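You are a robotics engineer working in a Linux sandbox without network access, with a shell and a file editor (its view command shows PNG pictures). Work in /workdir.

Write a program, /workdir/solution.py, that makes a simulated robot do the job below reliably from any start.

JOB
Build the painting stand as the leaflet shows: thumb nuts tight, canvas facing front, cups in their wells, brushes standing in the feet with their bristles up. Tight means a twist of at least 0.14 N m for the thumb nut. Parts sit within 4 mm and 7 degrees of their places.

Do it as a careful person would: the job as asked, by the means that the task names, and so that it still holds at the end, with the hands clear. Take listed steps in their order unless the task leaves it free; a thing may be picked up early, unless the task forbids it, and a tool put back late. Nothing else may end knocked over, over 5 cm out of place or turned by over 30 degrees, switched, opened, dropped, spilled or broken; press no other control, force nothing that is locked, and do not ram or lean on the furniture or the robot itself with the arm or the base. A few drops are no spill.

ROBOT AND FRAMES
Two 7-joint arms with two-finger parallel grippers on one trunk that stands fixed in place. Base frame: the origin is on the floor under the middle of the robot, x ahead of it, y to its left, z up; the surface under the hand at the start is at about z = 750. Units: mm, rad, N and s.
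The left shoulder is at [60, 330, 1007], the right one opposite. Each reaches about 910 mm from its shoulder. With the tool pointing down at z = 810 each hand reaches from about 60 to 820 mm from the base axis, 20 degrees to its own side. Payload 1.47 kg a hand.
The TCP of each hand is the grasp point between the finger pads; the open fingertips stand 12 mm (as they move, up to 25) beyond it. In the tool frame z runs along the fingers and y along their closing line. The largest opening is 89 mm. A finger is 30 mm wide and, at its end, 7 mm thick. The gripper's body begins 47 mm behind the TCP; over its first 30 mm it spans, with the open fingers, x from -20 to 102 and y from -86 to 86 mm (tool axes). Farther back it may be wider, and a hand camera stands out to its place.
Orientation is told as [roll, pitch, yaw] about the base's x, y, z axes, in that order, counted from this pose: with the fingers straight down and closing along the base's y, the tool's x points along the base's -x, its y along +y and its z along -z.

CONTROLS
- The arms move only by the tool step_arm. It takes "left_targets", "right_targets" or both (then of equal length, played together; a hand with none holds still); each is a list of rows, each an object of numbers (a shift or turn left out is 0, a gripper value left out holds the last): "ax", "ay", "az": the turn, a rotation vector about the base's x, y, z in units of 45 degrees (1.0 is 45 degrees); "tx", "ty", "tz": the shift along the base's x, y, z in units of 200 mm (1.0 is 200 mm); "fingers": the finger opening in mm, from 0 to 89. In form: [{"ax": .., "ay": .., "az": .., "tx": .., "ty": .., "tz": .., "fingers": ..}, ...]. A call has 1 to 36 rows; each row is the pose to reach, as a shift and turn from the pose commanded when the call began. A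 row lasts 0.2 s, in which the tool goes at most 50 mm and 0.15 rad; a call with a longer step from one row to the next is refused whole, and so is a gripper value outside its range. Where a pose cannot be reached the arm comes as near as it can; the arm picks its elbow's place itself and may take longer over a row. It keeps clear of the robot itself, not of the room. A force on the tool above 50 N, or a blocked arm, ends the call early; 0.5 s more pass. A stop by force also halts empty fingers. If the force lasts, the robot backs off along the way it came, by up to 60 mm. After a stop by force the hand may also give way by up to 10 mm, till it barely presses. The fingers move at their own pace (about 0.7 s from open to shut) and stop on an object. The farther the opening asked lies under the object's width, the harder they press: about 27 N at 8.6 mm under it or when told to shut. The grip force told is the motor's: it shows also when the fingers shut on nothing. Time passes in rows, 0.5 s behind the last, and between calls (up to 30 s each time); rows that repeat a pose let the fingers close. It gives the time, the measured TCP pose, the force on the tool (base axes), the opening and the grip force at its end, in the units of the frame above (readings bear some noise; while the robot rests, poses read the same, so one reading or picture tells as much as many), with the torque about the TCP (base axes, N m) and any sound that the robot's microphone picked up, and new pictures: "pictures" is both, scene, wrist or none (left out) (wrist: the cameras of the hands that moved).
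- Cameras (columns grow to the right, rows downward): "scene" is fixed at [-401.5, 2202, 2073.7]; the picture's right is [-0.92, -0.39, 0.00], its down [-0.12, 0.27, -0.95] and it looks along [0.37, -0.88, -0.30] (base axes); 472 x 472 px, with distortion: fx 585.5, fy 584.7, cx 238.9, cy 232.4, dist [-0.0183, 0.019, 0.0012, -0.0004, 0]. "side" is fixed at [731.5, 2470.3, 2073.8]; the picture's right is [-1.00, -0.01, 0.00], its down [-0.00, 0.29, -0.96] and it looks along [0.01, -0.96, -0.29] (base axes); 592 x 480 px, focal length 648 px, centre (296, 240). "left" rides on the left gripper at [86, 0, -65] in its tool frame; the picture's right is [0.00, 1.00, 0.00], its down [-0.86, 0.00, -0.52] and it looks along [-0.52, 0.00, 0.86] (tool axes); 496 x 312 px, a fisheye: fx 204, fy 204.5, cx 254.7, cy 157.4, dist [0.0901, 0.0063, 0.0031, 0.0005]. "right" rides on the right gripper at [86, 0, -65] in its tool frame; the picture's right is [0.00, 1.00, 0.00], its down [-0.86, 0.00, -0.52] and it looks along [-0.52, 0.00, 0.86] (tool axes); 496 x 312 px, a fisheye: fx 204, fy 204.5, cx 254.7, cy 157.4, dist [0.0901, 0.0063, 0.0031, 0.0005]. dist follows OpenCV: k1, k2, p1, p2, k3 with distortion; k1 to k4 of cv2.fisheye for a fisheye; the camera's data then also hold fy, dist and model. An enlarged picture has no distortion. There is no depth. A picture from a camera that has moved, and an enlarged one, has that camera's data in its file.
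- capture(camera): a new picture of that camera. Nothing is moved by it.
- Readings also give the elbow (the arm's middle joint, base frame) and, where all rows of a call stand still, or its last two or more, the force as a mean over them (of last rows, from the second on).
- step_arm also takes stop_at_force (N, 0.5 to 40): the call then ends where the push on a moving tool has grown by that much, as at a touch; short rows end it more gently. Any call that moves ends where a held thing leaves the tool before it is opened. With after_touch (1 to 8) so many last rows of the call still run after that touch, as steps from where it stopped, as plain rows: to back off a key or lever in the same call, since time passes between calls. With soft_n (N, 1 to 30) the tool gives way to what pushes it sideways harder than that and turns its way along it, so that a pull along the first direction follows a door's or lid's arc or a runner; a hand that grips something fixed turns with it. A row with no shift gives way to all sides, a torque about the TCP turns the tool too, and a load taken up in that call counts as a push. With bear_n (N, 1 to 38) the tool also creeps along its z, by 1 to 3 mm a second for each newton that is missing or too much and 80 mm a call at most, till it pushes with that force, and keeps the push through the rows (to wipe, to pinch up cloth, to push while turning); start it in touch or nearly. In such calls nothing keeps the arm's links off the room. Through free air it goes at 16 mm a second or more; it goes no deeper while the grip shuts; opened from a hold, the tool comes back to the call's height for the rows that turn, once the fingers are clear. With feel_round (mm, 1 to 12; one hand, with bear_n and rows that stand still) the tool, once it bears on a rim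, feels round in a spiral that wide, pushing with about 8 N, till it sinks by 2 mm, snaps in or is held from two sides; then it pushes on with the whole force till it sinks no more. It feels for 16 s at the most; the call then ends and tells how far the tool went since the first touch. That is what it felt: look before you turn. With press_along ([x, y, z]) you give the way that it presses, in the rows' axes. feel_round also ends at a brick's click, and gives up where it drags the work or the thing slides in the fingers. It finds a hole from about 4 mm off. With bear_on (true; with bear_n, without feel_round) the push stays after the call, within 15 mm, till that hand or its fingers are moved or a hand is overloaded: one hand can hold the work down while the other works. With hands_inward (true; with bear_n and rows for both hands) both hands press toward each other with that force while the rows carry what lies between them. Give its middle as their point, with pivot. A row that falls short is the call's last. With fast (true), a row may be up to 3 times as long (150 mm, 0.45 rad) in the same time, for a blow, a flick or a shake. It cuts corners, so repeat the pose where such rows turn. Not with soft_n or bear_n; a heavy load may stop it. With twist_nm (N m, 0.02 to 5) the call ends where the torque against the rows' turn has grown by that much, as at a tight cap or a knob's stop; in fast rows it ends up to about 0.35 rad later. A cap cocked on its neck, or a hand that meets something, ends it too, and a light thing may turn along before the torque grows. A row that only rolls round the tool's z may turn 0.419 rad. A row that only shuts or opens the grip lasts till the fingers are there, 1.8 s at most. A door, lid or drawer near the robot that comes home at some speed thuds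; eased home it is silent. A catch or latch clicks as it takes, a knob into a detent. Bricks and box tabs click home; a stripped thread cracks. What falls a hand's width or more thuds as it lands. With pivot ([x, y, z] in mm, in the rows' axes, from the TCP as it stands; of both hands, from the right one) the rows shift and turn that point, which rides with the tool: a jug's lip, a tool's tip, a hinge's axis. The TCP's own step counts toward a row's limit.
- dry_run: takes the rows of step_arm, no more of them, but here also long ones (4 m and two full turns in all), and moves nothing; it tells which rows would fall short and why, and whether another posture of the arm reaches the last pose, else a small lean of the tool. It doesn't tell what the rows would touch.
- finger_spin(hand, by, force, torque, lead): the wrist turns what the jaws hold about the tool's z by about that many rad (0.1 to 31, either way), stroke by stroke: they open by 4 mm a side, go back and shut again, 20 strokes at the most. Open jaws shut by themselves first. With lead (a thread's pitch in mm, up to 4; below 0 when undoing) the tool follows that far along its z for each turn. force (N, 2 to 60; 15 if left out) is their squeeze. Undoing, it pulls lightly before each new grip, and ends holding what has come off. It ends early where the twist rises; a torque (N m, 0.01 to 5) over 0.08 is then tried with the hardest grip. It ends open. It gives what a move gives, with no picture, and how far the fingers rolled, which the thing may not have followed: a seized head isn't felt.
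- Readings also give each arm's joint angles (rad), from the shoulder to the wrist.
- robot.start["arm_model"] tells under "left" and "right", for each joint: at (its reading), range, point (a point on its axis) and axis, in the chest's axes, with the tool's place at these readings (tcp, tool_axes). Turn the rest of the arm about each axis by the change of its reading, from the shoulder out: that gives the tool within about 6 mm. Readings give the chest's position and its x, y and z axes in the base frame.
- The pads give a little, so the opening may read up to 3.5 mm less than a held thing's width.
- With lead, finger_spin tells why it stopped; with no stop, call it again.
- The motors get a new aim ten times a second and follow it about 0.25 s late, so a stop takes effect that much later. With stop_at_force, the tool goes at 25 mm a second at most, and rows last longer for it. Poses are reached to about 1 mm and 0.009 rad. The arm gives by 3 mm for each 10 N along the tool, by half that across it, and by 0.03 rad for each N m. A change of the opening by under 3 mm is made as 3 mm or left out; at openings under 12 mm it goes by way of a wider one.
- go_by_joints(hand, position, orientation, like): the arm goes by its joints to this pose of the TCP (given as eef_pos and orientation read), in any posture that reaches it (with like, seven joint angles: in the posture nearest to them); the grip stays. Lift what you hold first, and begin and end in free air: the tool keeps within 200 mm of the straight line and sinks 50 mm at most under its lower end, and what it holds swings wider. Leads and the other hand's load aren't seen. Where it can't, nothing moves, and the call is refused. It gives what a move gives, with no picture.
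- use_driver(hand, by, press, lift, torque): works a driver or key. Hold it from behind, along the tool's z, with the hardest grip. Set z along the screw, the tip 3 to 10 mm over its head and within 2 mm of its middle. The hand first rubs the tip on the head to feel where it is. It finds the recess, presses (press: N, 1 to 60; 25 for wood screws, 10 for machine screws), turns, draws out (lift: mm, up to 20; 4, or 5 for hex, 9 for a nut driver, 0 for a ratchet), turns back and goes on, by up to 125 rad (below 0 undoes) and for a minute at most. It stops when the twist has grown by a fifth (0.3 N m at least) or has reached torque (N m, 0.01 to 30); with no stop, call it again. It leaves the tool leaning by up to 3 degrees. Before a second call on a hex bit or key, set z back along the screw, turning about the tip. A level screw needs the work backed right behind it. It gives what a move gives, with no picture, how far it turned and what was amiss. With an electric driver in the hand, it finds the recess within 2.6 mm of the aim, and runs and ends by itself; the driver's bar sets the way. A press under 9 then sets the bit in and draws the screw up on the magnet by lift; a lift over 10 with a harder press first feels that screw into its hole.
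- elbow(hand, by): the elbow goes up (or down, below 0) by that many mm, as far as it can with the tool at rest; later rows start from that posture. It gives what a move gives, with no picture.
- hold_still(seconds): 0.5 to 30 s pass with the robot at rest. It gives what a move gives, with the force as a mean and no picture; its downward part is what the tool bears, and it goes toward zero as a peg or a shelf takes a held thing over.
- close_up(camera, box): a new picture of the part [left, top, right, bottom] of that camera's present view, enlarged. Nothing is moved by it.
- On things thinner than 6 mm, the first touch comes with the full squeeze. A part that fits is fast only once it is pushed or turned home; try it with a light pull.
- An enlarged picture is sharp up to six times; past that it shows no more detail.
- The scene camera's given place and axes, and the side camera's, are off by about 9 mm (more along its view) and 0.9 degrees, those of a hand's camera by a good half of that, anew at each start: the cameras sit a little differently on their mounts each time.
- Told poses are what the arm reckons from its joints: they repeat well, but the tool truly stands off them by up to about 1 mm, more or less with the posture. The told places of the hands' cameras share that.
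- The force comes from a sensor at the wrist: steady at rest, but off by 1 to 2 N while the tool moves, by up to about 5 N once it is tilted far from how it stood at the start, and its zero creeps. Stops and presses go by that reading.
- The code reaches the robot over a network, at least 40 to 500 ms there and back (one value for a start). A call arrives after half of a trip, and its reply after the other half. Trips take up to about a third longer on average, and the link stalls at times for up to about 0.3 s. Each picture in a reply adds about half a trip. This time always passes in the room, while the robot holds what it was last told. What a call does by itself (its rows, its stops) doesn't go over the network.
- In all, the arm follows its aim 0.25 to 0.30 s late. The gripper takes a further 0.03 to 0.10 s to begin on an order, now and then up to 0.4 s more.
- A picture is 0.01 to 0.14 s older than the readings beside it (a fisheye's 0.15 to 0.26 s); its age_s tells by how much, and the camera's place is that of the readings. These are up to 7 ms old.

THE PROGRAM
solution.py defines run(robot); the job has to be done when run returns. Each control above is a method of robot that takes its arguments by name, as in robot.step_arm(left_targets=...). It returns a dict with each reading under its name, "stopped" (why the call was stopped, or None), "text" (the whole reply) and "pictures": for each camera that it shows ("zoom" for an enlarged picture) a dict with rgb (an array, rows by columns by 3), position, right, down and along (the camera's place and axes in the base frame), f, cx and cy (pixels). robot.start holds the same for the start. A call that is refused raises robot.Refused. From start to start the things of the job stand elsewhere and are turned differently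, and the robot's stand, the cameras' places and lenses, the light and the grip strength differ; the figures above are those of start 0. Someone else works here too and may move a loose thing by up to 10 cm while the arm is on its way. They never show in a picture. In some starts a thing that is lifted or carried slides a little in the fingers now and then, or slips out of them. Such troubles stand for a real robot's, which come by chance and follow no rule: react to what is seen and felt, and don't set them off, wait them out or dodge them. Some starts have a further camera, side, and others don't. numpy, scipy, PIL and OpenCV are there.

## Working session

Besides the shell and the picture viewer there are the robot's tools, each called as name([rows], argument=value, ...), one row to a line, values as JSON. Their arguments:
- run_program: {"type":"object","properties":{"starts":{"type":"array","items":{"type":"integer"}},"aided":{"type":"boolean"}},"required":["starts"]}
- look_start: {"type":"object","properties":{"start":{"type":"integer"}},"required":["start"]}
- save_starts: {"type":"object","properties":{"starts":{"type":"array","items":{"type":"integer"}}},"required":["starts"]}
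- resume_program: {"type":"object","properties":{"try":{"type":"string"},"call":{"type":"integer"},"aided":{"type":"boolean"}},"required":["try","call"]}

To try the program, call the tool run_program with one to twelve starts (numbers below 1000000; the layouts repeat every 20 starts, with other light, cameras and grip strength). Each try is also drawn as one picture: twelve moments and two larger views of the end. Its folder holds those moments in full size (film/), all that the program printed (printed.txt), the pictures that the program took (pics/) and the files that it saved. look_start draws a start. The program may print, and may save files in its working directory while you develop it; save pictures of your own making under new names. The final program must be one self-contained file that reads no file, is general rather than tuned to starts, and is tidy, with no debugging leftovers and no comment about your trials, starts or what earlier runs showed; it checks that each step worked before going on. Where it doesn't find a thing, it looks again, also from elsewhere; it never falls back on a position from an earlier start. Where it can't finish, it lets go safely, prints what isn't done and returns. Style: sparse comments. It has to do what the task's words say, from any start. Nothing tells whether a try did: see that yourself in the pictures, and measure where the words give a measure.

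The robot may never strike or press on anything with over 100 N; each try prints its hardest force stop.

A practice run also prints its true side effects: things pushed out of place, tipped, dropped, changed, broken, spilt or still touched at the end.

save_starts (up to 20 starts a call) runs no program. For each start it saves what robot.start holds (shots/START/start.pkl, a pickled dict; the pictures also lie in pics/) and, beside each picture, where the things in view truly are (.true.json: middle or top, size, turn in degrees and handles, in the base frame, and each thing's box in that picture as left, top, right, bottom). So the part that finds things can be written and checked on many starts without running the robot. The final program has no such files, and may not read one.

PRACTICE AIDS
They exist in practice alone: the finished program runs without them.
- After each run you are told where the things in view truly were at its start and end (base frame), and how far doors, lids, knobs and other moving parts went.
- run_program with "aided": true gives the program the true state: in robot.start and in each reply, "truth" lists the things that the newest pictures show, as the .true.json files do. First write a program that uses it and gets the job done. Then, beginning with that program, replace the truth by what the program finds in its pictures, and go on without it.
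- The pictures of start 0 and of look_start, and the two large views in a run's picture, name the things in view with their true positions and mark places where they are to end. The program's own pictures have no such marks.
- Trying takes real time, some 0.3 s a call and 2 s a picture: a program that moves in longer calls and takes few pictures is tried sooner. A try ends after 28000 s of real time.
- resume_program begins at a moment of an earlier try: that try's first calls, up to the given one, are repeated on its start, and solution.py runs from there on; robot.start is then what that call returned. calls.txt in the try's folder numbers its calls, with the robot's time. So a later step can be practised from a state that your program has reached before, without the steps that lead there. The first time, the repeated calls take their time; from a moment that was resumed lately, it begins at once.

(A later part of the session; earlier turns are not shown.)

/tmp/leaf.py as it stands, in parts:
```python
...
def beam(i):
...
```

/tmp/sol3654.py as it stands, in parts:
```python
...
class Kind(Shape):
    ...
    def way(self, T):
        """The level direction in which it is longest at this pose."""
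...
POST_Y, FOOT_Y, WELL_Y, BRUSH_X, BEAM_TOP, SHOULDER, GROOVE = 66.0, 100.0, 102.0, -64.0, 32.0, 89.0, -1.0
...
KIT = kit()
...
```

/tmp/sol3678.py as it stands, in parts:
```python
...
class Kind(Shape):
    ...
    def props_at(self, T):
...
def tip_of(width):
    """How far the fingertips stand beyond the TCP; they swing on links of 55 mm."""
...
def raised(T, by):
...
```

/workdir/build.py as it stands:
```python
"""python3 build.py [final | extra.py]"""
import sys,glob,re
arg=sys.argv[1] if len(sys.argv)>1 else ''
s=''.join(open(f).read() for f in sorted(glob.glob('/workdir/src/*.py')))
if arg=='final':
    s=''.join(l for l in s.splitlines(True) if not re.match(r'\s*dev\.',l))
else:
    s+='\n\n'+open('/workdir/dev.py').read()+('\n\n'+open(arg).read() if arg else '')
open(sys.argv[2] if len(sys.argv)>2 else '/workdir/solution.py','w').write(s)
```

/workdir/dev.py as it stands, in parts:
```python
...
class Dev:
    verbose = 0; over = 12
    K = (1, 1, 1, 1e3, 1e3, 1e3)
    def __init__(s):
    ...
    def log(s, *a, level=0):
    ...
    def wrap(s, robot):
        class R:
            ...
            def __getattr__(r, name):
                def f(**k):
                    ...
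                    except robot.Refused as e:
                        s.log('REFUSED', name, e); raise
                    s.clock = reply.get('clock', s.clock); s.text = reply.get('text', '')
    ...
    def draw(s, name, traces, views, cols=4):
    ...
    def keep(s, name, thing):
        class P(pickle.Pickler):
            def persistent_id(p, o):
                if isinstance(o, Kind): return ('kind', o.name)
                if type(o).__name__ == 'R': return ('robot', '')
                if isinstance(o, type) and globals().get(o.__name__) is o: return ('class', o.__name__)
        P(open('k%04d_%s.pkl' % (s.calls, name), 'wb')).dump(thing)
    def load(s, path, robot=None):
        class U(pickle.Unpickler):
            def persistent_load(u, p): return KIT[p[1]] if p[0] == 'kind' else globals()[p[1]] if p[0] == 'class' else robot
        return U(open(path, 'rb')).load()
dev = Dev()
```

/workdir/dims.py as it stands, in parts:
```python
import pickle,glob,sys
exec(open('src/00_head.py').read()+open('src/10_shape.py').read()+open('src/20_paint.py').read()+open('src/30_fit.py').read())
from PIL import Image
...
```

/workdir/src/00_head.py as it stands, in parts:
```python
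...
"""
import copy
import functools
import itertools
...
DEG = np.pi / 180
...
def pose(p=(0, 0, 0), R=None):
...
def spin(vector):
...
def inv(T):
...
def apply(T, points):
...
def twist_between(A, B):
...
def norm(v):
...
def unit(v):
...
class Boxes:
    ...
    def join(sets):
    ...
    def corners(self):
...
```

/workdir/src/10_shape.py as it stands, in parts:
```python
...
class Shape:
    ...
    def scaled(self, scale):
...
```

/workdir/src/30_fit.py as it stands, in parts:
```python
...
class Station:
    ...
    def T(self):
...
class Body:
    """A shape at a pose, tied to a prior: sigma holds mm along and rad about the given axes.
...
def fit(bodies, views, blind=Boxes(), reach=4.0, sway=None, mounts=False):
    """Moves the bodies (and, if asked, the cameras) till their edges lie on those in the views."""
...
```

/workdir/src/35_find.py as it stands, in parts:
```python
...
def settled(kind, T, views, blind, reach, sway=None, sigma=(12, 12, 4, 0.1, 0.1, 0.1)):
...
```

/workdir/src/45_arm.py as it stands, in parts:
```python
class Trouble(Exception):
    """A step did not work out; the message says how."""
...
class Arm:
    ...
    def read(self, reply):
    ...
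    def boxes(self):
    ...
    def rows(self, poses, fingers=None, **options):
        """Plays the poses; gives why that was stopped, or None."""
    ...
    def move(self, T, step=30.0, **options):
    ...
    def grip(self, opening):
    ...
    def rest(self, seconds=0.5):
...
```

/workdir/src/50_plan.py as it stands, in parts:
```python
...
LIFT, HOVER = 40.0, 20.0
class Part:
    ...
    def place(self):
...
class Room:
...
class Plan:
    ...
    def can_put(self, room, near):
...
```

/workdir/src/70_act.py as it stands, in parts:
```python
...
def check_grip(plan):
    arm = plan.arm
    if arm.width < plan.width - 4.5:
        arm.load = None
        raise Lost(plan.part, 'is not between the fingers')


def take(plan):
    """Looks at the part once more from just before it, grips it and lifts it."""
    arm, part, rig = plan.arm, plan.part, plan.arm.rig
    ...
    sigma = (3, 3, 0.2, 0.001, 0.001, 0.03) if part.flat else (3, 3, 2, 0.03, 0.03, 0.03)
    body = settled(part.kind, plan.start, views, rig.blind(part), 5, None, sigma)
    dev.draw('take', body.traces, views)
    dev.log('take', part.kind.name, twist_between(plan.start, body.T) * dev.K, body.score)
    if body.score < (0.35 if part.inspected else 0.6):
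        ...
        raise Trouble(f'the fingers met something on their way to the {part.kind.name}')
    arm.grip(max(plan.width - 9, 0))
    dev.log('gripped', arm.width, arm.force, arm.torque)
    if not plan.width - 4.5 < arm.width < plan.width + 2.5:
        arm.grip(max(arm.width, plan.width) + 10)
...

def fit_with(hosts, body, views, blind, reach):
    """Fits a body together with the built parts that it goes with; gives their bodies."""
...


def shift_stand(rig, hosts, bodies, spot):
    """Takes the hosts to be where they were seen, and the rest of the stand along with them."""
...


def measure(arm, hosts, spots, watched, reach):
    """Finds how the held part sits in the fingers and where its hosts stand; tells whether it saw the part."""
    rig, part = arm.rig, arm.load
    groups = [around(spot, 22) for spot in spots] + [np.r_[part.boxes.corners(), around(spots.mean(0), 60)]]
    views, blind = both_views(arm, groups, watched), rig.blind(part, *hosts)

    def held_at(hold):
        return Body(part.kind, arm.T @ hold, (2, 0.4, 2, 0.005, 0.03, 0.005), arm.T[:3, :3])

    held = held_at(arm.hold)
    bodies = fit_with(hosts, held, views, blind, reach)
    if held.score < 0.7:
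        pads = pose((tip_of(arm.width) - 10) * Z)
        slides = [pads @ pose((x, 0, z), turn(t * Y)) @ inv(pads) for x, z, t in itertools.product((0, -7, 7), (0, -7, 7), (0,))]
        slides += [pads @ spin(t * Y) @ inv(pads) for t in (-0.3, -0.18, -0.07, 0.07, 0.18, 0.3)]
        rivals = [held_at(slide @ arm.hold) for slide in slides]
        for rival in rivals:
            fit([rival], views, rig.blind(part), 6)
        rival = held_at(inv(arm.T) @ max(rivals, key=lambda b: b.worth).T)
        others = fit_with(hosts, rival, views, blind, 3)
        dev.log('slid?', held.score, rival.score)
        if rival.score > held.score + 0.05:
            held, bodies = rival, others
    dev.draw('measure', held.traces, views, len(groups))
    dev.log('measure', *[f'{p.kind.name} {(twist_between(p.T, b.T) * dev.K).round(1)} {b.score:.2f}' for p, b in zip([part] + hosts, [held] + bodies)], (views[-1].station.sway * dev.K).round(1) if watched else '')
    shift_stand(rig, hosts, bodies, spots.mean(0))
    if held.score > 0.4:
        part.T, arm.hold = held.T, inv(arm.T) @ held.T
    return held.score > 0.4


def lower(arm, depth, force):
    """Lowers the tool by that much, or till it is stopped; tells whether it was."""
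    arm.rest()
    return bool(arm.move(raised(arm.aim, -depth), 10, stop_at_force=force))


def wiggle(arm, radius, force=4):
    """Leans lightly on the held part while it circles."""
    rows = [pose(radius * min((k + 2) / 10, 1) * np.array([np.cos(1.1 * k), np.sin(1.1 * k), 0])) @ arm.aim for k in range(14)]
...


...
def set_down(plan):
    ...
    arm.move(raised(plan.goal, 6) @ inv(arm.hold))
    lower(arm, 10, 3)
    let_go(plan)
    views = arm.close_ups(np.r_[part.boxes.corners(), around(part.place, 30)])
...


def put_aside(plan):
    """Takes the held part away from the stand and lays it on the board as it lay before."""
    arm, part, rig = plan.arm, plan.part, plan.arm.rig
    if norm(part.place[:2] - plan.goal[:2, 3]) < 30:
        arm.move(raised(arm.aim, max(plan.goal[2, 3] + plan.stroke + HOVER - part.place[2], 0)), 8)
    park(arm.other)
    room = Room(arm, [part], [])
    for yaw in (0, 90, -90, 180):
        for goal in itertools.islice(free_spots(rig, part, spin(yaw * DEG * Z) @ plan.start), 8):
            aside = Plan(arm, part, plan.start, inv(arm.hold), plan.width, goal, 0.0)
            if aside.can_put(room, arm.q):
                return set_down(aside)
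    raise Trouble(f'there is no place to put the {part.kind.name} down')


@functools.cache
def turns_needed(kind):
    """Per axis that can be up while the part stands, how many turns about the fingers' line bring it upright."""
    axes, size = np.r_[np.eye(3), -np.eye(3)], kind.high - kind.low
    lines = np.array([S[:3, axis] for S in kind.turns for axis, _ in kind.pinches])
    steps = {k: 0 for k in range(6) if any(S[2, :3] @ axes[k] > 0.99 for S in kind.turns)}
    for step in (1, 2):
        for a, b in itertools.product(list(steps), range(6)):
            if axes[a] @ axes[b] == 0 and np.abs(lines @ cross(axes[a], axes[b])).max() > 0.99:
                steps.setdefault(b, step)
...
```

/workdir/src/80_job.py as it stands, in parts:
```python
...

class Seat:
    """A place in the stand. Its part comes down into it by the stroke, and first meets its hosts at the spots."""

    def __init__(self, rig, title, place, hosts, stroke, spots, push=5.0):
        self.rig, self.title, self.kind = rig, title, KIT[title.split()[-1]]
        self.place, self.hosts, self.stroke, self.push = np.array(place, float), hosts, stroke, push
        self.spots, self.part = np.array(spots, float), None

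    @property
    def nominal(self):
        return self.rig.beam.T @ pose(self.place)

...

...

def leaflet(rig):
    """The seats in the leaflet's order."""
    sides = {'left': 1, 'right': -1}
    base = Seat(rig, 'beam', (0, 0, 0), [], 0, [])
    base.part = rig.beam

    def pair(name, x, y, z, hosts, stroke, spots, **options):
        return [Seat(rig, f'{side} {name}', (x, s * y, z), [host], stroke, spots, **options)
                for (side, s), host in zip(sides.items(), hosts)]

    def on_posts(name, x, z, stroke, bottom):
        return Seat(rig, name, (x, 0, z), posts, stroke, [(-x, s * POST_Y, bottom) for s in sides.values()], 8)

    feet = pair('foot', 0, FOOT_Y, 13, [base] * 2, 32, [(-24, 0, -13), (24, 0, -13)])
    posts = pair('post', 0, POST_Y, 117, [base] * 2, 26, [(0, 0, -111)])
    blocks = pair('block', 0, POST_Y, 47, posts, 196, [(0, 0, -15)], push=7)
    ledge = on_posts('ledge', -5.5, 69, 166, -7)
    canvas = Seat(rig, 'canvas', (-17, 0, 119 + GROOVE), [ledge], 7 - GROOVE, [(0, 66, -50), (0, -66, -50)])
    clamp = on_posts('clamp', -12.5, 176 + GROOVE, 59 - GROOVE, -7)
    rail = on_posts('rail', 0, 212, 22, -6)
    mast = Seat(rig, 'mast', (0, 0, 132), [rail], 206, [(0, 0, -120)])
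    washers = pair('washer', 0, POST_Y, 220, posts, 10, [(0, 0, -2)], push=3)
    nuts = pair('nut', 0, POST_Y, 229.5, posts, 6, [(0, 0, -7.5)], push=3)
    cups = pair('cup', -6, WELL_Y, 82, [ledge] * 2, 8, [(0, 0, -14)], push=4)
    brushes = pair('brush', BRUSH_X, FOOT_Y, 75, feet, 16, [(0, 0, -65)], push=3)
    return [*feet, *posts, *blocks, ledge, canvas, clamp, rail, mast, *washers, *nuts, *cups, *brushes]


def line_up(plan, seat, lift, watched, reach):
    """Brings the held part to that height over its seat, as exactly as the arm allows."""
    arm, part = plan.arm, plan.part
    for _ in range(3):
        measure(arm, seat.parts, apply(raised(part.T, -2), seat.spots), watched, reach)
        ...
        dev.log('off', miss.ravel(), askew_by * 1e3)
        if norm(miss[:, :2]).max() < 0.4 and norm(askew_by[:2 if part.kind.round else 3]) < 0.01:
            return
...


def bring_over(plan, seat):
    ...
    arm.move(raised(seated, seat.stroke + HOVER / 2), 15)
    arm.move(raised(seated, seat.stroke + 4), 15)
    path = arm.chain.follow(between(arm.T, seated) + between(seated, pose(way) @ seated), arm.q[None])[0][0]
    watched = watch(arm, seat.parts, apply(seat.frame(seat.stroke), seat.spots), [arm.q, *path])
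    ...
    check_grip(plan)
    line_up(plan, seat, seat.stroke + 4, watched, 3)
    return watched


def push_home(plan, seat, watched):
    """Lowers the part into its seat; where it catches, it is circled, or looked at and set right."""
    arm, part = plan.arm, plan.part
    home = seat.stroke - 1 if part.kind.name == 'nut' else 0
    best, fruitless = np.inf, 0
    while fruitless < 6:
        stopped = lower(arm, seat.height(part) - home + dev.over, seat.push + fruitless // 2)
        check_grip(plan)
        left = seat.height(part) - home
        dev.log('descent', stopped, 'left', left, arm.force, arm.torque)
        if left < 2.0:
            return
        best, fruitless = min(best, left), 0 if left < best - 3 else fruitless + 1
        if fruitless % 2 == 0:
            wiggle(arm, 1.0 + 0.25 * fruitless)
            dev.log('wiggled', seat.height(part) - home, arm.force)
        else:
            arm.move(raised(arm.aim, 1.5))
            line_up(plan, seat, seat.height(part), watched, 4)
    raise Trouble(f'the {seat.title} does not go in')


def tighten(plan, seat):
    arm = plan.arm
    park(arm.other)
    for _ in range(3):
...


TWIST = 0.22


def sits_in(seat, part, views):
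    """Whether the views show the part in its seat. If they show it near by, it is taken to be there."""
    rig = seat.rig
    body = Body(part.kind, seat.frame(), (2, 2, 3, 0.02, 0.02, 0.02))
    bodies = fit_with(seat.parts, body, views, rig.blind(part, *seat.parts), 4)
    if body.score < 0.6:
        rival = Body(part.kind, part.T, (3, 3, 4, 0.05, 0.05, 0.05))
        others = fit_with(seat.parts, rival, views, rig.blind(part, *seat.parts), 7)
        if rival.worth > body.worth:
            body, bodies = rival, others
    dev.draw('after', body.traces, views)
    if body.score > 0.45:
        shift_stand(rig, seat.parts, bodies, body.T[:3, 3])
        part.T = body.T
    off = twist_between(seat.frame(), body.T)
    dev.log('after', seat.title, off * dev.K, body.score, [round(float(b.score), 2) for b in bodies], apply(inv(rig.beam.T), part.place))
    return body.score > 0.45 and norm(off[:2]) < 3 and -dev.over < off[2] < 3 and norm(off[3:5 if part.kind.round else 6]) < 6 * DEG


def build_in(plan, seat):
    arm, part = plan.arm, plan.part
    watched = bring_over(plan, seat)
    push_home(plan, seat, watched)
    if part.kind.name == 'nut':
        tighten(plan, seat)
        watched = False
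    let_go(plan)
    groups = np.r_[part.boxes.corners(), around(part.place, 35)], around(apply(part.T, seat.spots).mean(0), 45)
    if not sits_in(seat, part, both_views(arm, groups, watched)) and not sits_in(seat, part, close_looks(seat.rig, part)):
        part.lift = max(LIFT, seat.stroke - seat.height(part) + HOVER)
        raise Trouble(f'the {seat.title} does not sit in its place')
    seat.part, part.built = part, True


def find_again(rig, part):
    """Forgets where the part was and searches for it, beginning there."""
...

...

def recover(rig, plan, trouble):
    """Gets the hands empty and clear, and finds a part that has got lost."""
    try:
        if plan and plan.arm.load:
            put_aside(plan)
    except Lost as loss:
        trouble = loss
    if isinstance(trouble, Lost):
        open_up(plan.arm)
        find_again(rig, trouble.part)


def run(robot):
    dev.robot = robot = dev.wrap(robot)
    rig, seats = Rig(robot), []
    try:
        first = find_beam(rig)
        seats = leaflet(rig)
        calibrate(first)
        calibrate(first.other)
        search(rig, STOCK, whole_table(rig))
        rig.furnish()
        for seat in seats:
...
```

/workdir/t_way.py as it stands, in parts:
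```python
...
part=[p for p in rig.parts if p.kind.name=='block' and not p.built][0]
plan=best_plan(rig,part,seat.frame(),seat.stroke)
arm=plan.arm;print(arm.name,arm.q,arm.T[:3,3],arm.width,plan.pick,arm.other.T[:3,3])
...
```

```bash
cd /workdir && python3 - <<'E'
import re
def sub(f,a,b,n=1):
    s=open(f).read(); assert s.count(a)>=1,(f,a); open(f,'w').write(s.replace(a,b) if n==0 else s.replace(a,b,n))
def block(f,start,end,new):
    s=open(f).read(); i=s.index(start); j=s.index(end,i) if end else len(s); open(f,'w').write(s[:i]+new+s[j:])
A='src/70_act.py';J='src/80_job.py'
sub(A,'    if arm.width < plan.width - 4.5:\n','    if arm.width < plan.shut + 2:\n')
sub(A,'''    body = settled(part.kind, plan.start, views, rig.blind(part), 5, None, sigma)
    dev.draw('take', body.traces, views)
''','''    body = Body(part.kind, plan.start, sigma, shaded=True)
    body.traces = fit([body], views, rig.blind(part) + part.kind.props_at(plan.start), 5)
    dev.draw('take', body.traces, views)
    dev.keep('take', (plan, views))
''')
sub(A,'arm.grip(max(plan.width - 9, 0))','arm.grip(plan.shut)')
sub(A,'if not plan.width - 4.5 < arm.width < plan.width + 2.5:','if not plan.shut + 2 < arm.width < plan.width + 2.5:')
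block(A,'def fit_with(','def shift_stand','''def fit_with(hosts, shape, T, sigma, axes, views, blind, reach, firmly):
    """Fits a part together with the built parts that it goes with; gives its body and theirs.
    If firmly, the part stays at T till the rest has settled."""
    bodies = [Body(p.kind, p.T, (1.5, 1.5, 1.5) + ((LEVEL, LEVEL) if p.kind.name == 'beam' else (2e-4, 2e-4)) + (5e-4,), shaded=True)
              for p in hosts]
    if firmly:
        fit([Body(shape, T, 0.004 * np.array(sigma), axes, True)] + bodies, views, blind, reach, (1.5, 0.003))
    body = Body(shape, T, sigma, axes, True)
    body.traces = fit([body] + bodies, views, blind, 1.3 if firmly else reach, (1.5, 0.003))
    body.worth += 0.02 * firmly * body.count
    return body, bodies


''')
block(A,'def measure(','def wiggle','''def measure(arm, hosts, spots, watched, reach):
    """Finds how the held part sits in the fingers and where its hosts stand; tells whether it saw the part."""
    rig, part = arm.rig, arm.load
    groups = [around(spot, 22) for spot in spots] + [np.r_[part.boxes.corners(), around(spots.mean(0), 60)]]
    views, blind = both_views(arm, groups, watched), rig.blind(part, *hosts)
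    dev.keep('measure', (arm, hosts, views, reach))
    shape = part.kind.scaled((arm.width / 16, 1, 1)) if part.kind.name == 'canvas' else part.kind
    play = (1, 0.2, 1, 0.002, 0.02, 0.002), arm.T[:3, :3]
    fits = [fit_with(hosts, shape, part.T, *play, views, blind, reach, True)]
    if fits[0][0].score < 0.88:
        fits.append(fit_with(hosts, shape, part.T, *play, views, blind, max(reach, 4), False))
    if max(held.score for held, _ in fits) < 0.72:
        pads = arm.T @ pose((tip_of(arm.width) - 10) * Z)
        slides = [pose((x, 0, z)) for x in (0, -7, 7) for z in (0, -7, 7)] + [spin(t * Y) for t in (-0.4, -0.2, -0.08, 0.08, 0.2, 0.4)]
        rivals = [Body(shape, pads @ slide @ inv(pads) @ part.T, *play, True) for slide in slides]
        for rival in rivals:
            fit([rival], views, rig.blind(part), 6)
        fits.append(fit_with(hosts, shape, max(rivals, key=lambda b: b.worth).T, *play, views, blind, 3, False))
        fits[-1][0].worth -= 0.04 * fits[-1][0].count
    held, bodies = max(fits, key=lambda f: f[0].worth)
    dev.draw('measure', held.traces, views, len(groups))
    dev.log('measure', [round(float(f[0].score), 2) for f in fits], *[f'{p.kind.name} {(twist_between(p.T, b.T) * dev.K).round(1)} {b.score:.2f}' for p, b in zip([part] + hosts, [held] + bodies)], (views[-1].station.sway * dev.K).round(1) if watched else '')
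    shift_stand(rig, hosts, bodies, spots.mean(0))
    if held.score > 0.4:
        part.T, arm.hold = held.T, inv(arm.T) @ held.T
    return held.score > 0.4


def sink(arm, depth, marks, force):
    """Lowers the tool by the depth or till it meets something, slowly near the marks where it may."""
    steps = [0.0]
    while steps[-1] < depth:
        free = min((mark - 3.5 - steps[-1] for mark in marks if mark + 3.5 > steps[-1]), default=0)
        steps.append(min(steps[-1] + np.clip(free, 0.8, 10), depth))
    arm.rest()
    return arm.rows([raised(arm.aim, -step) for step in steps[1:]], stop_at_force=force)


''')
sub(A,'def wiggle(arm, radius, force=4):','def wiggle(arm, radius, force):')
sub(A,'    lower(arm, 10, 3)\n','    sink(arm, 9, [6], 3)\n')
block(A,'def put_aside(','@functools.cache','''def put_aside(plan):
    """Takes the held part away from the stand and lays it on the board as it lay before."""
    arm, part, rig = plan.arm, plan.part, plan.arm.rig
    if plan.stroke and norm(part.place[:2] - plan.goal[:2, 3]) < 30:
        arm.move(raised(arm.aim, max(plan.goal[2, 3] + plan.stroke + HOVER - part.place[2], 0)), 8)
    park(arm.other)
    room = Room(arm, [part], [])
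    for drop, yaw in itertools.product((0, 6, 14), (0, 90, -90, 180)):
        for goal in itertools.islice(free_spots(rig, part, spin(yaw * DEG * Z) @ plan.start), 8):
            aside = Plan(arm, part, plan.start, inv(arm.hold), plan.width, raised(goal, drop), 0.0)
            if aside.can_put(room, arm.q):
                return set_down(aside)
    raise Trouble(f'there is no place to put the {part.kind.name} down')


def unload(plan):
    """Lowers the held part right where it is till it touches, and lets go."""
    arm = plan.arm
    sink(arm, 400, [500], 4)
    plan.put_way, plan.part.sure = 45 * unit(Z - arm.T[:3, 2]), False
    let_go(plan)


''')

block(J,'class Seat:','    @property\n    def nominal','''class Seat:
    """A place in the stand. Its part comes down into it from the first of the levels and can catch at each of them;
    it first meets its hosts at the spots."""

    def __init__(self, rig, title, place, hosts, levels, spots, push=5.0):
        self.rig, self.title, self.kind = rig, title, KIT[title.split()[-1]]
        self.place, self.hosts, self.levels, self.stroke = np.array(place, float), hosts, levels, levels[0]
        self.spots, self.push, self.part = np.array(spots, float), push, None

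''')
block(J,'def leaflet(','def line_up','''def leaflet(rig):
    """The seats in the leaflet's order."""
    sides = {'left': 1, 'right': -1}
    base = Seat(rig, 'beam', (0, 0, 0), [], [0], [])
    base.part = rig.beam

    def pair(name, x, y, z, hosts, levels, spots, push):
        return [Seat(rig, f'{side} {name}', (x, s * y, z), [host], levels, spots, push)
                for (side, s), host in zip(sides.items(), hosts)]

    def on_posts(name, x, z, levels, bottom):
        return Seat(rig, name, (x, 0, z), posts, levels, [(-x, s * POST_Y, bottom) for s in sides.values()], 6)

    feet = pair('foot', 0, FOOT_Y, 13, [base] * 2, [32, 12], [(-24, 0, -13), (24, 0, -13)], 3.5)
    posts = pair('post', 0, POST_Y, 117, [base] * 2, [26], [(0, 0, -111)], 5)
    blocks = pair('block', 0, POST_Y, 47, posts, [196, 174], [(0, 0, -15)], 6)
    ledge = on_posts('ledge', -5.5, 69, [166, 144], -7)
    canvas = Seat(rig, 'canvas', (-17, 0, 118), [ledge], [8], [(0, 66, -50), (0, -66, -50)], 4)
    clamp = on_posts('clamp', -12.5, 175, [60, 38], -7)
    rail = on_posts('rail', 0, 212, [22], -6)
    mast = Seat(rig, 'mast', (0, 0, 132), [rail], [206, 170, 163, 64, 20], [(0, 0, -120)], 5)
    washers = pair('washer', 0, POST_Y, 220, posts, [10], [(0, 0, -2)], 3)
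    nuts = pair('nut', 0, POST_Y, 229.5, posts, [6], [(0, 0, -7.5)], 3)
    cups = pair('cup', -6, WELL_Y, 82, [ledge] * 2, [8], [(0, 0, -14)], 3.5)
    brushes = pair('brush', BRUSH_X, FOOT_Y, 75, feet, [16], [(0, 0, -65)], 3)
    return [*feet, *posts, *blocks, ledge, canvas, clamp, rail, mast, *washers, *nuts, *cups, *brushes]


OVER, TWIST = 3.0, 0.22


''')
sub(J,"        if norm(miss[:, :2]).max() < 0.4 and norm(askew_by[:2 if part.kind.round else 3]) < 0.01:",
"        if norm(miss[:, :2]).max() < 0.5 and norm(askew_by[:2 if part.kind.round else 3]) < 0.012:")
sub(J,'''    arm.move(raised(seated, seat.stroke + 4), 15)
''','''    arm.move(raised(seated, seat.stroke + 5), 2, stop_at_force=4)
''')
sub(J,'line_up(plan, seat, seat.stroke + 4, watched, 3)','line_up(plan, seat, seat.stroke + 5, watched, 3)')
block(J,'def push_home(','def tighten','''def push_home(plan, seat, watched):
    """Lowers the part into its seat; where it catches, it is circled, or looked at and set right.
    Tells whether it went all the way."""
    arm, part = plan.arm, plan.part
    home = seat.stroke - 1 if part.kind.name == 'nut' else 0
    best, fruitless = np.inf, 0
    while fruitless < 7:
        height = seat.height(part)
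        stopped = sink(arm, height - home + OVER, [height - level for level in seat.levels + [home]], seat.push + fruitless // 2)
        check_grip(plan)
        left = seat.height(part) - home
        dev.log('descent', bool(stopped), 'left', left, arm.force, arm.torque)
        best, fruitless = min(best, left), 0 if left < best - 3 else fruitless + 1
        if left < 1.5 or fruitless > 1 and left < min(5, seat.stroke / 2):
            return left < 1.5
        if fruitless % 2 == 0:
            wiggle(arm, 1.1 + 0.2 * fruitless, seat.push)
            dev.log('wiggled', seat.height(part) - home, arm.force)
        else:
            arm.move(raised(arm.aim, 1.5))
            line_up(plan, seat, seat.height(part), watched, 3)
    raise Trouble(f'the {seat.title} does not go in')


''')
block(J,'TWIST = 0.22\n\n\ndef sits_in','def find_again','''def sits_in(seat, part, views):
    """Whether the views show the part in its seat. If they show it near by, it is taken to be there."""
    rig = seat.rig
    look = (2, 2, 3, 0.02, 0.02, 0.02), None, views, rig.blind(part, *seat.parts)
    dev.keep('after', (seat, part, views))
    fits = [fit_with(seat.parts, part.kind, seat.frame(), *look, 3, True)]
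    if fits[0][0].score < 0.85:
        fits += [fit_with(seat.parts, part.kind, T, *look, 6, False) for T in (seat.frame(), part.T)]
    body, bodies = max(fits, key=lambda f: f[0].worth)
    dev.draw('after', body.traces, views)
    if body.score > 0.45:
        shift_stand(rig, seat.parts, bodies, body.T[:3, 3])
        part.T = body.T
    off = twist_between(seat.frame(), body.T)
    dev.log('after', seat.title, off * dev.K, [round(float(f[0].score), 2) for f in fits], [round(float(b.score), 2) for b in bodies], apply(inv(rig.beam.T), part.place))
    return body.score > 0.45 and norm(off[:2]) < 3 and -OVER < off[2] < 2.5 and norm(off[3:5 if part.kind.round else 6]) < 5 * DEG


def build_in(plan, seat):
    arm, part = plan.arm, plan.part
    watched = bring_over(plan, seat)
    home = push_home(plan, seat, watched)
    if part.kind.name == 'nut':
        tighten(plan, seat)
        watched = False
    let_go(plan)
    groups = np.r_[part.boxes.corners(), around(part.place, 35)], around(apply(part.T, seat.spots).mean(0), 45)
    if not (home and sits_in(seat, part, both_views(arm, groups, watched))
            or sits_in(seat, part, close_looks(seat.rig, part))):
        part.lift = max(LIFT, seat.stroke - seat.height(part) + HOVER)
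        raise Trouble(f'the {seat.title} does not sit in its place')
    seat.part, part.built, part.T = part, True, seat.frame(min(seat.height(part), 0) * (seat.height(part) < -2))


''')
sub(J,'''            take(plan)
''','''            dev.log('plan', seat.kind.name, plan.arm.name, 'direct' if plan.stroke else 'DETOUR', 'cost', float(plan.cost), 'tip', apply(plan.grasp, tip_of(plan.width) * Z).round(), 'w', float(plan.width), 'pick z', (plan.start @ plan.grasp)[:3, 2], 'put z', (plan.goal @ plan.grasp)[:3, 2], 'x', (plan.goal @ plan.grasp)[:3, 0])
            take(plan)
''')
block(J,'def recover(','def run(','''def recover(rig, plan, trouble):
    """Gets the hands empty and clear, and finds a part that has got lost."""
    lost = isinstance(trouble, Lost)
    if plan and not lost:
        plan.part.failed.append((plan.arm, plan.start @ plan.grasp))
    if plan and plan.arm.load:
        try:
            put_aside(plan)
        except Lost:
            lost = True
        except Trouble:
            unload(plan)
    for arm in rig.arms:
        open_up(arm)
        if isinstance(trouble, NoWay):
            with contextlib.suppress(NoWay):
                park(arm)
    if lost:
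        find_again(rig, plan.part)


''')
sub('src/00_head.py','import copy\n','import contextlib\nimport copy\n')
sub('dev.py',"    verbose = 0; over = 12\n","    verbose = 0\n")
sub('dev.py',"s.log('REFUSED', name, e)","s.log('REFUSED', name, e, {a: np.round(b, 2).tolist() for a, b in k.items() if a in ('position', 'orientation', 'like')})")
sub('dev.py',"                if isinstance(o, Kind): return ('kind', o.name)\n","""                if isinstance(o, Kind): return ('kind', o.name)
                if isinstance(o, np.ndarray) and o.dtype == np.uint8 and o.ndim == 3: return ('jpg', cv2.imencode('.jpg', o[..., ::-1], [1, 97, cv2.IMWRITE_JPEG_SAMPLING_FACTOR, cv2.IMWRITE_JPEG_SAMPLING_FACTOR_444])[1].tobytes())
                if isinstance(o, Trace): return ('none', '')
""")
sub('dev.py',"def persistent_load(u, p): return KIT","def persistent_load(u, p): return None if p[0] == 'none' else np.ascontiguousarray(cv2.imdecode(np.frombuffer(p[1], np.uint8), 1)[..., ::-1]) if p[0] == 'jpg' else KIT")
sub('dev.py',"        P(open(","        if s.file: P(open(")
sub('dev.py',"dev = Dev()","dev = Dev()\nOVER = 12")
E
sed -i "s/^plan=best_plan/part.failed=[]\nplan=best_plan/" t_way.py; time python3 t_way.py | tail -7
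```

```text
[28.03] [89.] [[28.03 30.   30.   30.   30.   30.   30.   30.   30.   30.   30.   28.13 30.  ]] [[24.24 24.24 30.   30.   30.   30.   30.   30.   30.   30.   30.   28.13 30.  ]]
[ 360.95 -419.15  766.95] [26.37 -7.42 35.7 ]
[[ 0.65 -0.12  0.11  2.21 -0.72  0.67 -1.9 ]
 [ 0.44 -0.08 -0.17  1.9  -0.5   1.51 -0.97]
 [ 0.13  0.41 -0.45  2.01  0.13  1.42 -0.13]]
[ 30.   -13.25 -15.7  -44.58 -16.91  12.    29.5   27.11  19.57  19.82  22.45  28.03]
0
real	0m3.319s
user	0m3.224s
sys	0m0.060s
```

```bash
cd /workdir && python3 build.py && cat > sm.py <<'E'
"""python3 sm.py RUN [from-seat]: compact summary of each start's log"""
import sys,glob,re
for d in sorted(glob.glob(f'runs/{int(sys.argv[1]):03d}_start*'),key=lambda d:int(d.split('start')[1])):
    if len(sys.argv)>3 and d.split('start')[1] not in sys.argv[3].split(','): continue
    out=[];cur=d[5:]+':';on=len(sys.argv)<3 or sys.argv[2]=='-';last=''
    for l in open(d+'/log.txt'):
        m=re.match(r'\[(\d+) (\d+)s c(\d+)\] (.*)',l)
        if not m: continue
        n,t,c,x=m.groups();w=x.split();last=f'end #{n} {t}s cpu{c}'
        f=lambda s:re.sub(r'\s+',' ',s).replace('[ ','[').replace(' ]',']')
        if w[0]=='=====':
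            if on or not out: out.append(cur)
            cur=f' #{n} '+' '.join(w[1:])+':'; on=on or sys.argv[2] in x
        elif w[0]=='plan': cur+=f' {w[2][0].upper()}'+('-DETOUR' if 'DETOUR' in x else '')
        elif w[0]=='take':
            if float(w[-1])<0.8: cur+=' take'+w[-1]
        elif w[0]=='down':
            if w[1]!='None': cur+=' DOWNSTOP'
        elif w[0]=='measure':
            s=re.search(r'\] (\d\.\d\d)',x[x.index(']')+1:]).group(1); cur+=' m' if float(s)>0.72 else ' m'+s[1:]
        elif w[0]=='watched':
            if w[1]!='True': cur+=' unwatched'
        elif w[0]=='descent': cur+=f' d{float(w[3]):.1f}'+('' if w[1]=='True' else '~')
        elif w[0]=='wiggled': cur+=f' w{float(w[1]):.1f}'
        elif w[0]=='after':
            v=[float(a) for a in re.search(r'\[(.*?)\]',x).group(1).split()];s=max(eval(re.findall(r'\[.*?\]',x)[1]))
            cur+=' ok' if max(map(abs,v[:3]))<1 and max(map(abs,v[3:5]))<30 and s>0.7 else ' after[%.1f %.1f %.1f|%.0f %.0f %.0f]%.2f'%(*v,s)
        elif w[0] in('TROUBLE','STOPPED','REFUSED'): cur+=f' <#{n} '+f(x)[:110].replace('TROUBLE ','')+'>'
        elif w[0] in('inspect','search','set'): cur+=' '+w[0]
        elif w[0]=='spun': cur+=' spun('+f(' '.join(w[1:]))[:int(60)]+')'
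    print('\n'.join(out+[cur,'  '+last]))
E
```

```text
(no output)
```

run_program(starts=[0,3,7,10])

```text
start 0: the program ran to its end; ended at 2923 s after 1927 calls; force stops 0; side effects: none; picture: runs/015_start0/film.png
truly, at the start (base frame, mm): upright post middle [642.0, 309.0, 775.0], turned -99.0 degrees; canvas ledge middle [492.0, 315.0, 769.0], turned -90.0 degrees; canvas clamp middle [574.0, -230.0, 769.0], turned -90.0 degrees; head rail middle [368.0, 247.0, 763.0], turned 100.0 degrees; oil dipper cup middle [620.0, -365.0, 776.0], turned -90.0 degrees; middle mast middle [561.0, 310.0, 773.0], turned 0.0 degrees; cross foot middle [517.0, -230.0, 775.0], turned 0.0 degrees; height block middle [486.0, -401.0, 777.0], turned 12.0 degrees; short detail brush middle [638.0, 20.0, 772.0], turned 180.0 degrees; thick washer middle [420.0, -155.0, 771.0], turned -90.0 degrees; cross foot middle [469.0, -230.0, 775.0], turned 0.0 degrees; upright post middle [602.0, 309.0, 775.0], turned -99.0 degrees; height block middle [356.0, -364.0, 766.0], turned -101.0 degrees; thick washer middle [420.0, -210.0, 771.0], turned -90.0 degrees; small landscape canvas middle [638.0, -230.0, 812.0], turned -90.0 degrees; oil dipper cup middle [550.0, -365.0, 776.0], turned -90.0 degrees
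truly, at the end (base frame, mm): upright post middle [525.0, -46.0, 879.0], turned 0.0 degrees; canvas ledge middle [520.0, 20.0, 831.0], turned -90.0 degrees; canvas clamp middle [513.0, 20.0, 932.0], turned -90.0 degrees; head rail middle [579.0, 22.0, 774.0], turned 94.0 degrees; oil dipper cup middle [620.0, -365.0, 776.0], turned -90.0 degrees; middle mast middle [561.0, 310.0, 773.0], turned 0.0 degrees; cross foot middle [525.0, 120.0, 775.0], turned -90.0 degrees; height block middle [525.0, 86.0, 809.0], turned -90.0 degrees; short detail brush middle [637.0, 20.0, 772.0], turned 180.0 degrees; thick washer middle [420.0, -155.0, 771.0], turned -90.0 degrees; cross foot middle [525.0, -80.0, 775.0], turned -90.0 degrees; upright post middle [525.0, 86.0, 879.0], turned -90.0 degrees; height block middle [525.0, -46.0, 809.0], turned 0.0 degrees; thick washer middle [420.0, -210.0, 771.0], turned -90.0 degrees; small landscape canvas middle [509.0, 20.0, 880.0], turned -90.0 degrees; oil dipper cup middle [550.0, -365.0, 776.0], turned -90.0 degrees
left foot: the foot lies askew
ledge: the left arm was stopped on its way
clamp: the clamp does not go in
clamp: the clamp does not go in
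clamp: the clamp does not go in
clamp: the clamp does not go in
clamp: the clamp does not go in
clamp: the clamp lies askew
rail: the rail is not where it was
rail: the rail does not go in
rail: the rail does not go in
rail: the rail does not sit in its place
rail: the rail can not be gripped where it lies
rail: the rail can not be gripped where it lies
rail: the rail can not be gripped where it lies
rail: the rail can not be gripped where it lies
Stopped: the rail could not be built in: the rail can not be gripped where it lies.
Not done: rail, mast, left washer, right washer, left nut, right nut, left cup, right cup, left brush, right brush.

start 3: the program ran to its end; ended at 1514 s after 1605 calls; force stops 0; side effects: none; picture: runs/015_start3/film.png
truly, at the start (base frame, mm): upright post middle [642.0, 359.0, 775.0], turned -101.0 degrees; canvas ledge middle [492.0, 365.0, 769.0], turned -90.0 degrees; canvas clamp middle [574.0, -180.0, 769.0], turned -90.0 degrees; head rail middle [355.0, 387.0, 756.0], turned 101.0 degrees; oil dipper cup middle [620.0, -315.0, 776.0], turned -90.0 degrees; middle mast middle [561.0, 360.0, 773.0], turned 0.0 degrees; cross foot middle [517.0, -180.0, 775.0], turned 0.0 degrees; height block middle [417.0, -349.0, 777.0], turned -21.0 degrees; short detail brush middle [638.0, 70.0, 772.0], turned 180.0 degrees; thick washer middle [420.0, -105.0, 771.0], turned -90.0 degrees; cross foot middle [469.0, -180.0, 775.0], turned 0.0 degrees; upright post middle [602.0, 359.0, 775.0], turned -101.0 degrees; height block middle [355.0, -345.0, 765.0], turned -126.0 degrees; thick washer middle [420.0, -160.0, 771.0], turned -90.0 degrees; small landscape canvas middle [638.0, -180.0, 812.0], turned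 -90.0 degrees; oil dipper cup middle [550.0, -315.0, 776.0], turned -90.0 degrees
truly, at the end (base frame, mm): upright post middle [526.0, 4.0, 879.0], turned 0.0 degrees; canvas ledge middle [520.0, 70.0, 831.0], turned -90.0 degrees; canvas clamp middle [505.0, -169.0, 769.0], turned -90.0 degrees; head rail middle [355.0, 387.0, 756.0], turned 101.0 degrees; oil dipper cup middle [620.0, -315.0, 776.0], turned -90.0 degrees; middle mast middle [561.0, 360.0, 773.0], turned 0.0 degrees; cross foot middle [525.0, -30.0, 775.0], turned -90.0 degrees; height block middle [525.0, 136.0, 809.0], turned 180.0 degrees; short detail brush middle [638.0, 70.0, 772.0], turned 180.0 degrees; thick washer middle [420.0, -105.0, 771.0], turned -90.0 degrees; cross foot middle [525.0, 170.0, 775.0], turned -90.0 degrees; upright post middle [525.0, 136.0, 879.0], turned 90.0 degrees; height block middle [526.0, 4.0, 809.0], turned -180.0 degrees; thick washer middle [420.0, -160.0, 771.0], turned -90.0 degrees; small landscape canvas middle [509.0, 70.0, 880.0], turned -90.0 degrees; oil dipper cup middle [550.0, -315.0, 776.0], turned -90.0 degrees
clamp: the clamp does not go in
clamp: the clamp does not go in
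clamp: the clamp does not go in
clamp: the clamp does not go in
clamp: the clamp does not go in
clamp: the clamp does not go in
clamp: the clamp does not go in
clamp: the clamp does not go in
Stopped: the clamp could not be built in: the clamp does not go in.
Not done: clamp, rail, mast, left washer, right washer, left nut, right nut, left cup, right cup, left brush, right brush.

start 7: the program ran to its end; ended at 2185 s after 2643 calls; force stops 0; side effects: none; picture: runs/015_start7/film.png
truly, at the start (base frame, mm): upright post middle [592.0, 259.0, 775.0], turned -93.0 degrees; canvas ledge middle [442.0, 265.0, 769.0], turned -90.0 degrees; canvas clamp middle [524.0, -280.0, 769.0], turned -90.0 degrees; head rail middle [315.0, 195.0, 763.0], turned -108.0 degrees; oil dipper cup middle [570.0, -415.0, 776.0], turned -90.0 degrees; middle mast middle [511.0, 260.0, 773.0], turned 0.0 degrees; cross foot middle [467.0, -280.0, 775.0], turned 0.0 degrees; height block middle [432.0, -439.0, 777.0], turned 36.0 degrees; short detail brush middle [588.0, -30.0, 772.0], turned 180.0 degrees; thick washer middle [370.0, -205.0, 771.0], turned -90.0 degrees; cross foot middle [305.0, -257.0, 763.0], turned -171.0 degrees; upright post middle [552.0, 259.0, 775.0], turned -93.0 degrees; height block middle [307.0, -430.0, 765.0], turned -60.0 degrees; thick washer middle [370.0, -260.0, 771.0], turned -90.0 degrees; small landscape canvas middle [588.0, -280.0, 812.0], turned -90.0 degrees; oil dipper cup middle [500.0, -415.0, 776.0], turned -90.0 degrees
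truly, at the end (base frame, mm): upright post middle [475.0, -95.0, 879.0], turned 0.0 degrees; canvas ledge middle [470.0, -30.0, 831.0], turned -90.0 degrees; canvas clamp middle [463.0, -30.0, 932.0], turned -90.0 degrees; head rail middle [395.0, 230.0, 768.0], turned -108.0 degrees; oil dipper cup middle [570.0, -415.0, 776.0], turned -90.0 degrees; middle mast middle [511.0, 260.0, 773.0], turned 0.0 degrees; cross foot middle [475.0, -130.0, 775.0], turned -90.0 degrees; height block middle [475.0, -96.0, 809.0], turned 1.0 degrees; short detail brush middle [588.0, -30.0, 772.0], turned 180.0 degrees; thick washer middle [370.0, -205.0, 771.0], turned -90.0 degrees; cross foot middle [475.0, 70.0, 775.0], turned -90.0 degrees; upright post middle [475.0, 37.0, 879.0], turned -90.0 degrees; height block middle [475.0, 37.0, 809.0], turned 91.0 degrees; thick washer middle [370.0, -260.0, 771.0], turned -90.0 degrees; small landscape canvas middle [458.0, -30.0, 880.0], turned -90.0 degrees; oil dipper cup middle [500.0, -415.0, 776.0], turned -90.0 degrees
left block: the block lies askew
left block: the block lies askew
clamp: the clamp does not go in
clamp: the clamp does not go in
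clamp: the clamp does not go in
clamp: the clamp does not go in
clamp: the clamp does not go in
rail: the rail does not go in
rail: the rail does not go in
rail: the rail does not go in
rail: the rail does not go in
rail: the rail does not go in
rail: the rail does not go in
rail: the rail does not go in
rail: the rail does not go in
Stopped: the rail could not be built in: the rail does not go in.
Not done: rail, mast, left washer, right washer, left nut, right nut, left cup, right cup, left brush, right brush.

start 10: the program ran to its end; ended at 1718 s after 1689 calls; force stops 0; side effects: none; picture: runs/015_start10/film.png
truly, at the start (base frame, mm): upright post middle [642.0, 209.0, 775.0], turned -95.0 degrees; canvas ledge middle [492.0, 215.0, 769.0], turned -90.0 degrees; canvas clamp middle [574.0, -330.0, 769.0], turned -90.0 degrees; head rail middle [351.0, 203.0, 756.0], turned -75.0 degrees; oil dipper cup middle [620.0, -465.0, 776.0], turned -90.0 degrees; middle mast middle [561.0, 210.0, 773.0], turned 0.0 degrees; cross foot middle [517.0, -330.0, 775.0], turned 0.0 degrees; height block middle [474.0, -462.0, 777.0], turned -17.0 degrees; short detail brush middle [638.0, -80.0, 772.0], turned 180.0 degrees; thick washer middle [420.0, -255.0, 771.0], turned -90.0 degrees; cross foot middle [469.0, -330.0, 775.0], turned 0.0 degrees; upright post middle [602.0, 209.0, 775.0], turned -95.0 degrees; height block middle [361.0, -420.0, 765.0], turned 75.0 degrees; thick washer middle [420.0, -310.0, 771.0], turned -90.0 degrees; small landscape canvas middle [638.0, -330.0, 812.0], turned -90.0 degrees; oil dipper cup middle [550.0, -465.0, 776.0], turned -90.0 degrees
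truly, at the end (base frame, mm): upright post middle [525.0, -147.0, 879.0], turned 0.0 degrees; canvas ledge middle [520.0, -81.0, 831.0], turned -90.0 degrees; canvas clamp middle [513.0, -85.0, 973.0], turned -91.0 degrees; head rail middle [351.0, 203.0, 756.0], turned -75.0 degrees; oil dipper cup middle [620.0, -465.0, 776.0], turned -90.0 degrees; middle mast middle [561.0, 210.0, 773.0], turned 0.0 degrees; cross foot middle [525.0, 20.0, 775.0], turned -90.0 degrees; height block middle [525.0, -15.0, 809.0], turned 90.0 degrees; short detail brush middle [638.0, -80.0, 772.0], turned 180.0 degrees; thick washer middle [420.0, -255.0, 771.0], turned -90.0 degrees; cross foot middle [525.0, -180.0, 775.0], turned -90.0 degrees; upright post middle [525.0, -15.0, 879.0], turned -90.0 degrees; height block middle [525.0, -147.0, 809.0], turned 90.0 degrees; thick washer middle [420.0, -310.0, 771.0], turned -90.0 degrees; small landscape canvas middle [508.0, -81.0, 880.0], turned -90.0 degrees; oil dipper cup middle [550.0, -465.0, 776.0], turned -90.0 degrees
clamp: the clamp does not go in
clamp: the clamp does not go in
clamp: the clamp does not go in
clamp: the clamp does not go in
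clamp: the clamp is not where it was
clamp: the clamp does not go in
clamp: the clamp does not go in
clamp: the clamp does not go in
Stopped: the clamp could not be built in: the clamp does not go in.
Not done: clamp, rail, mast, left washer, right washer, left nut, right nut, left cup, right cup, left brush, right brush.
```

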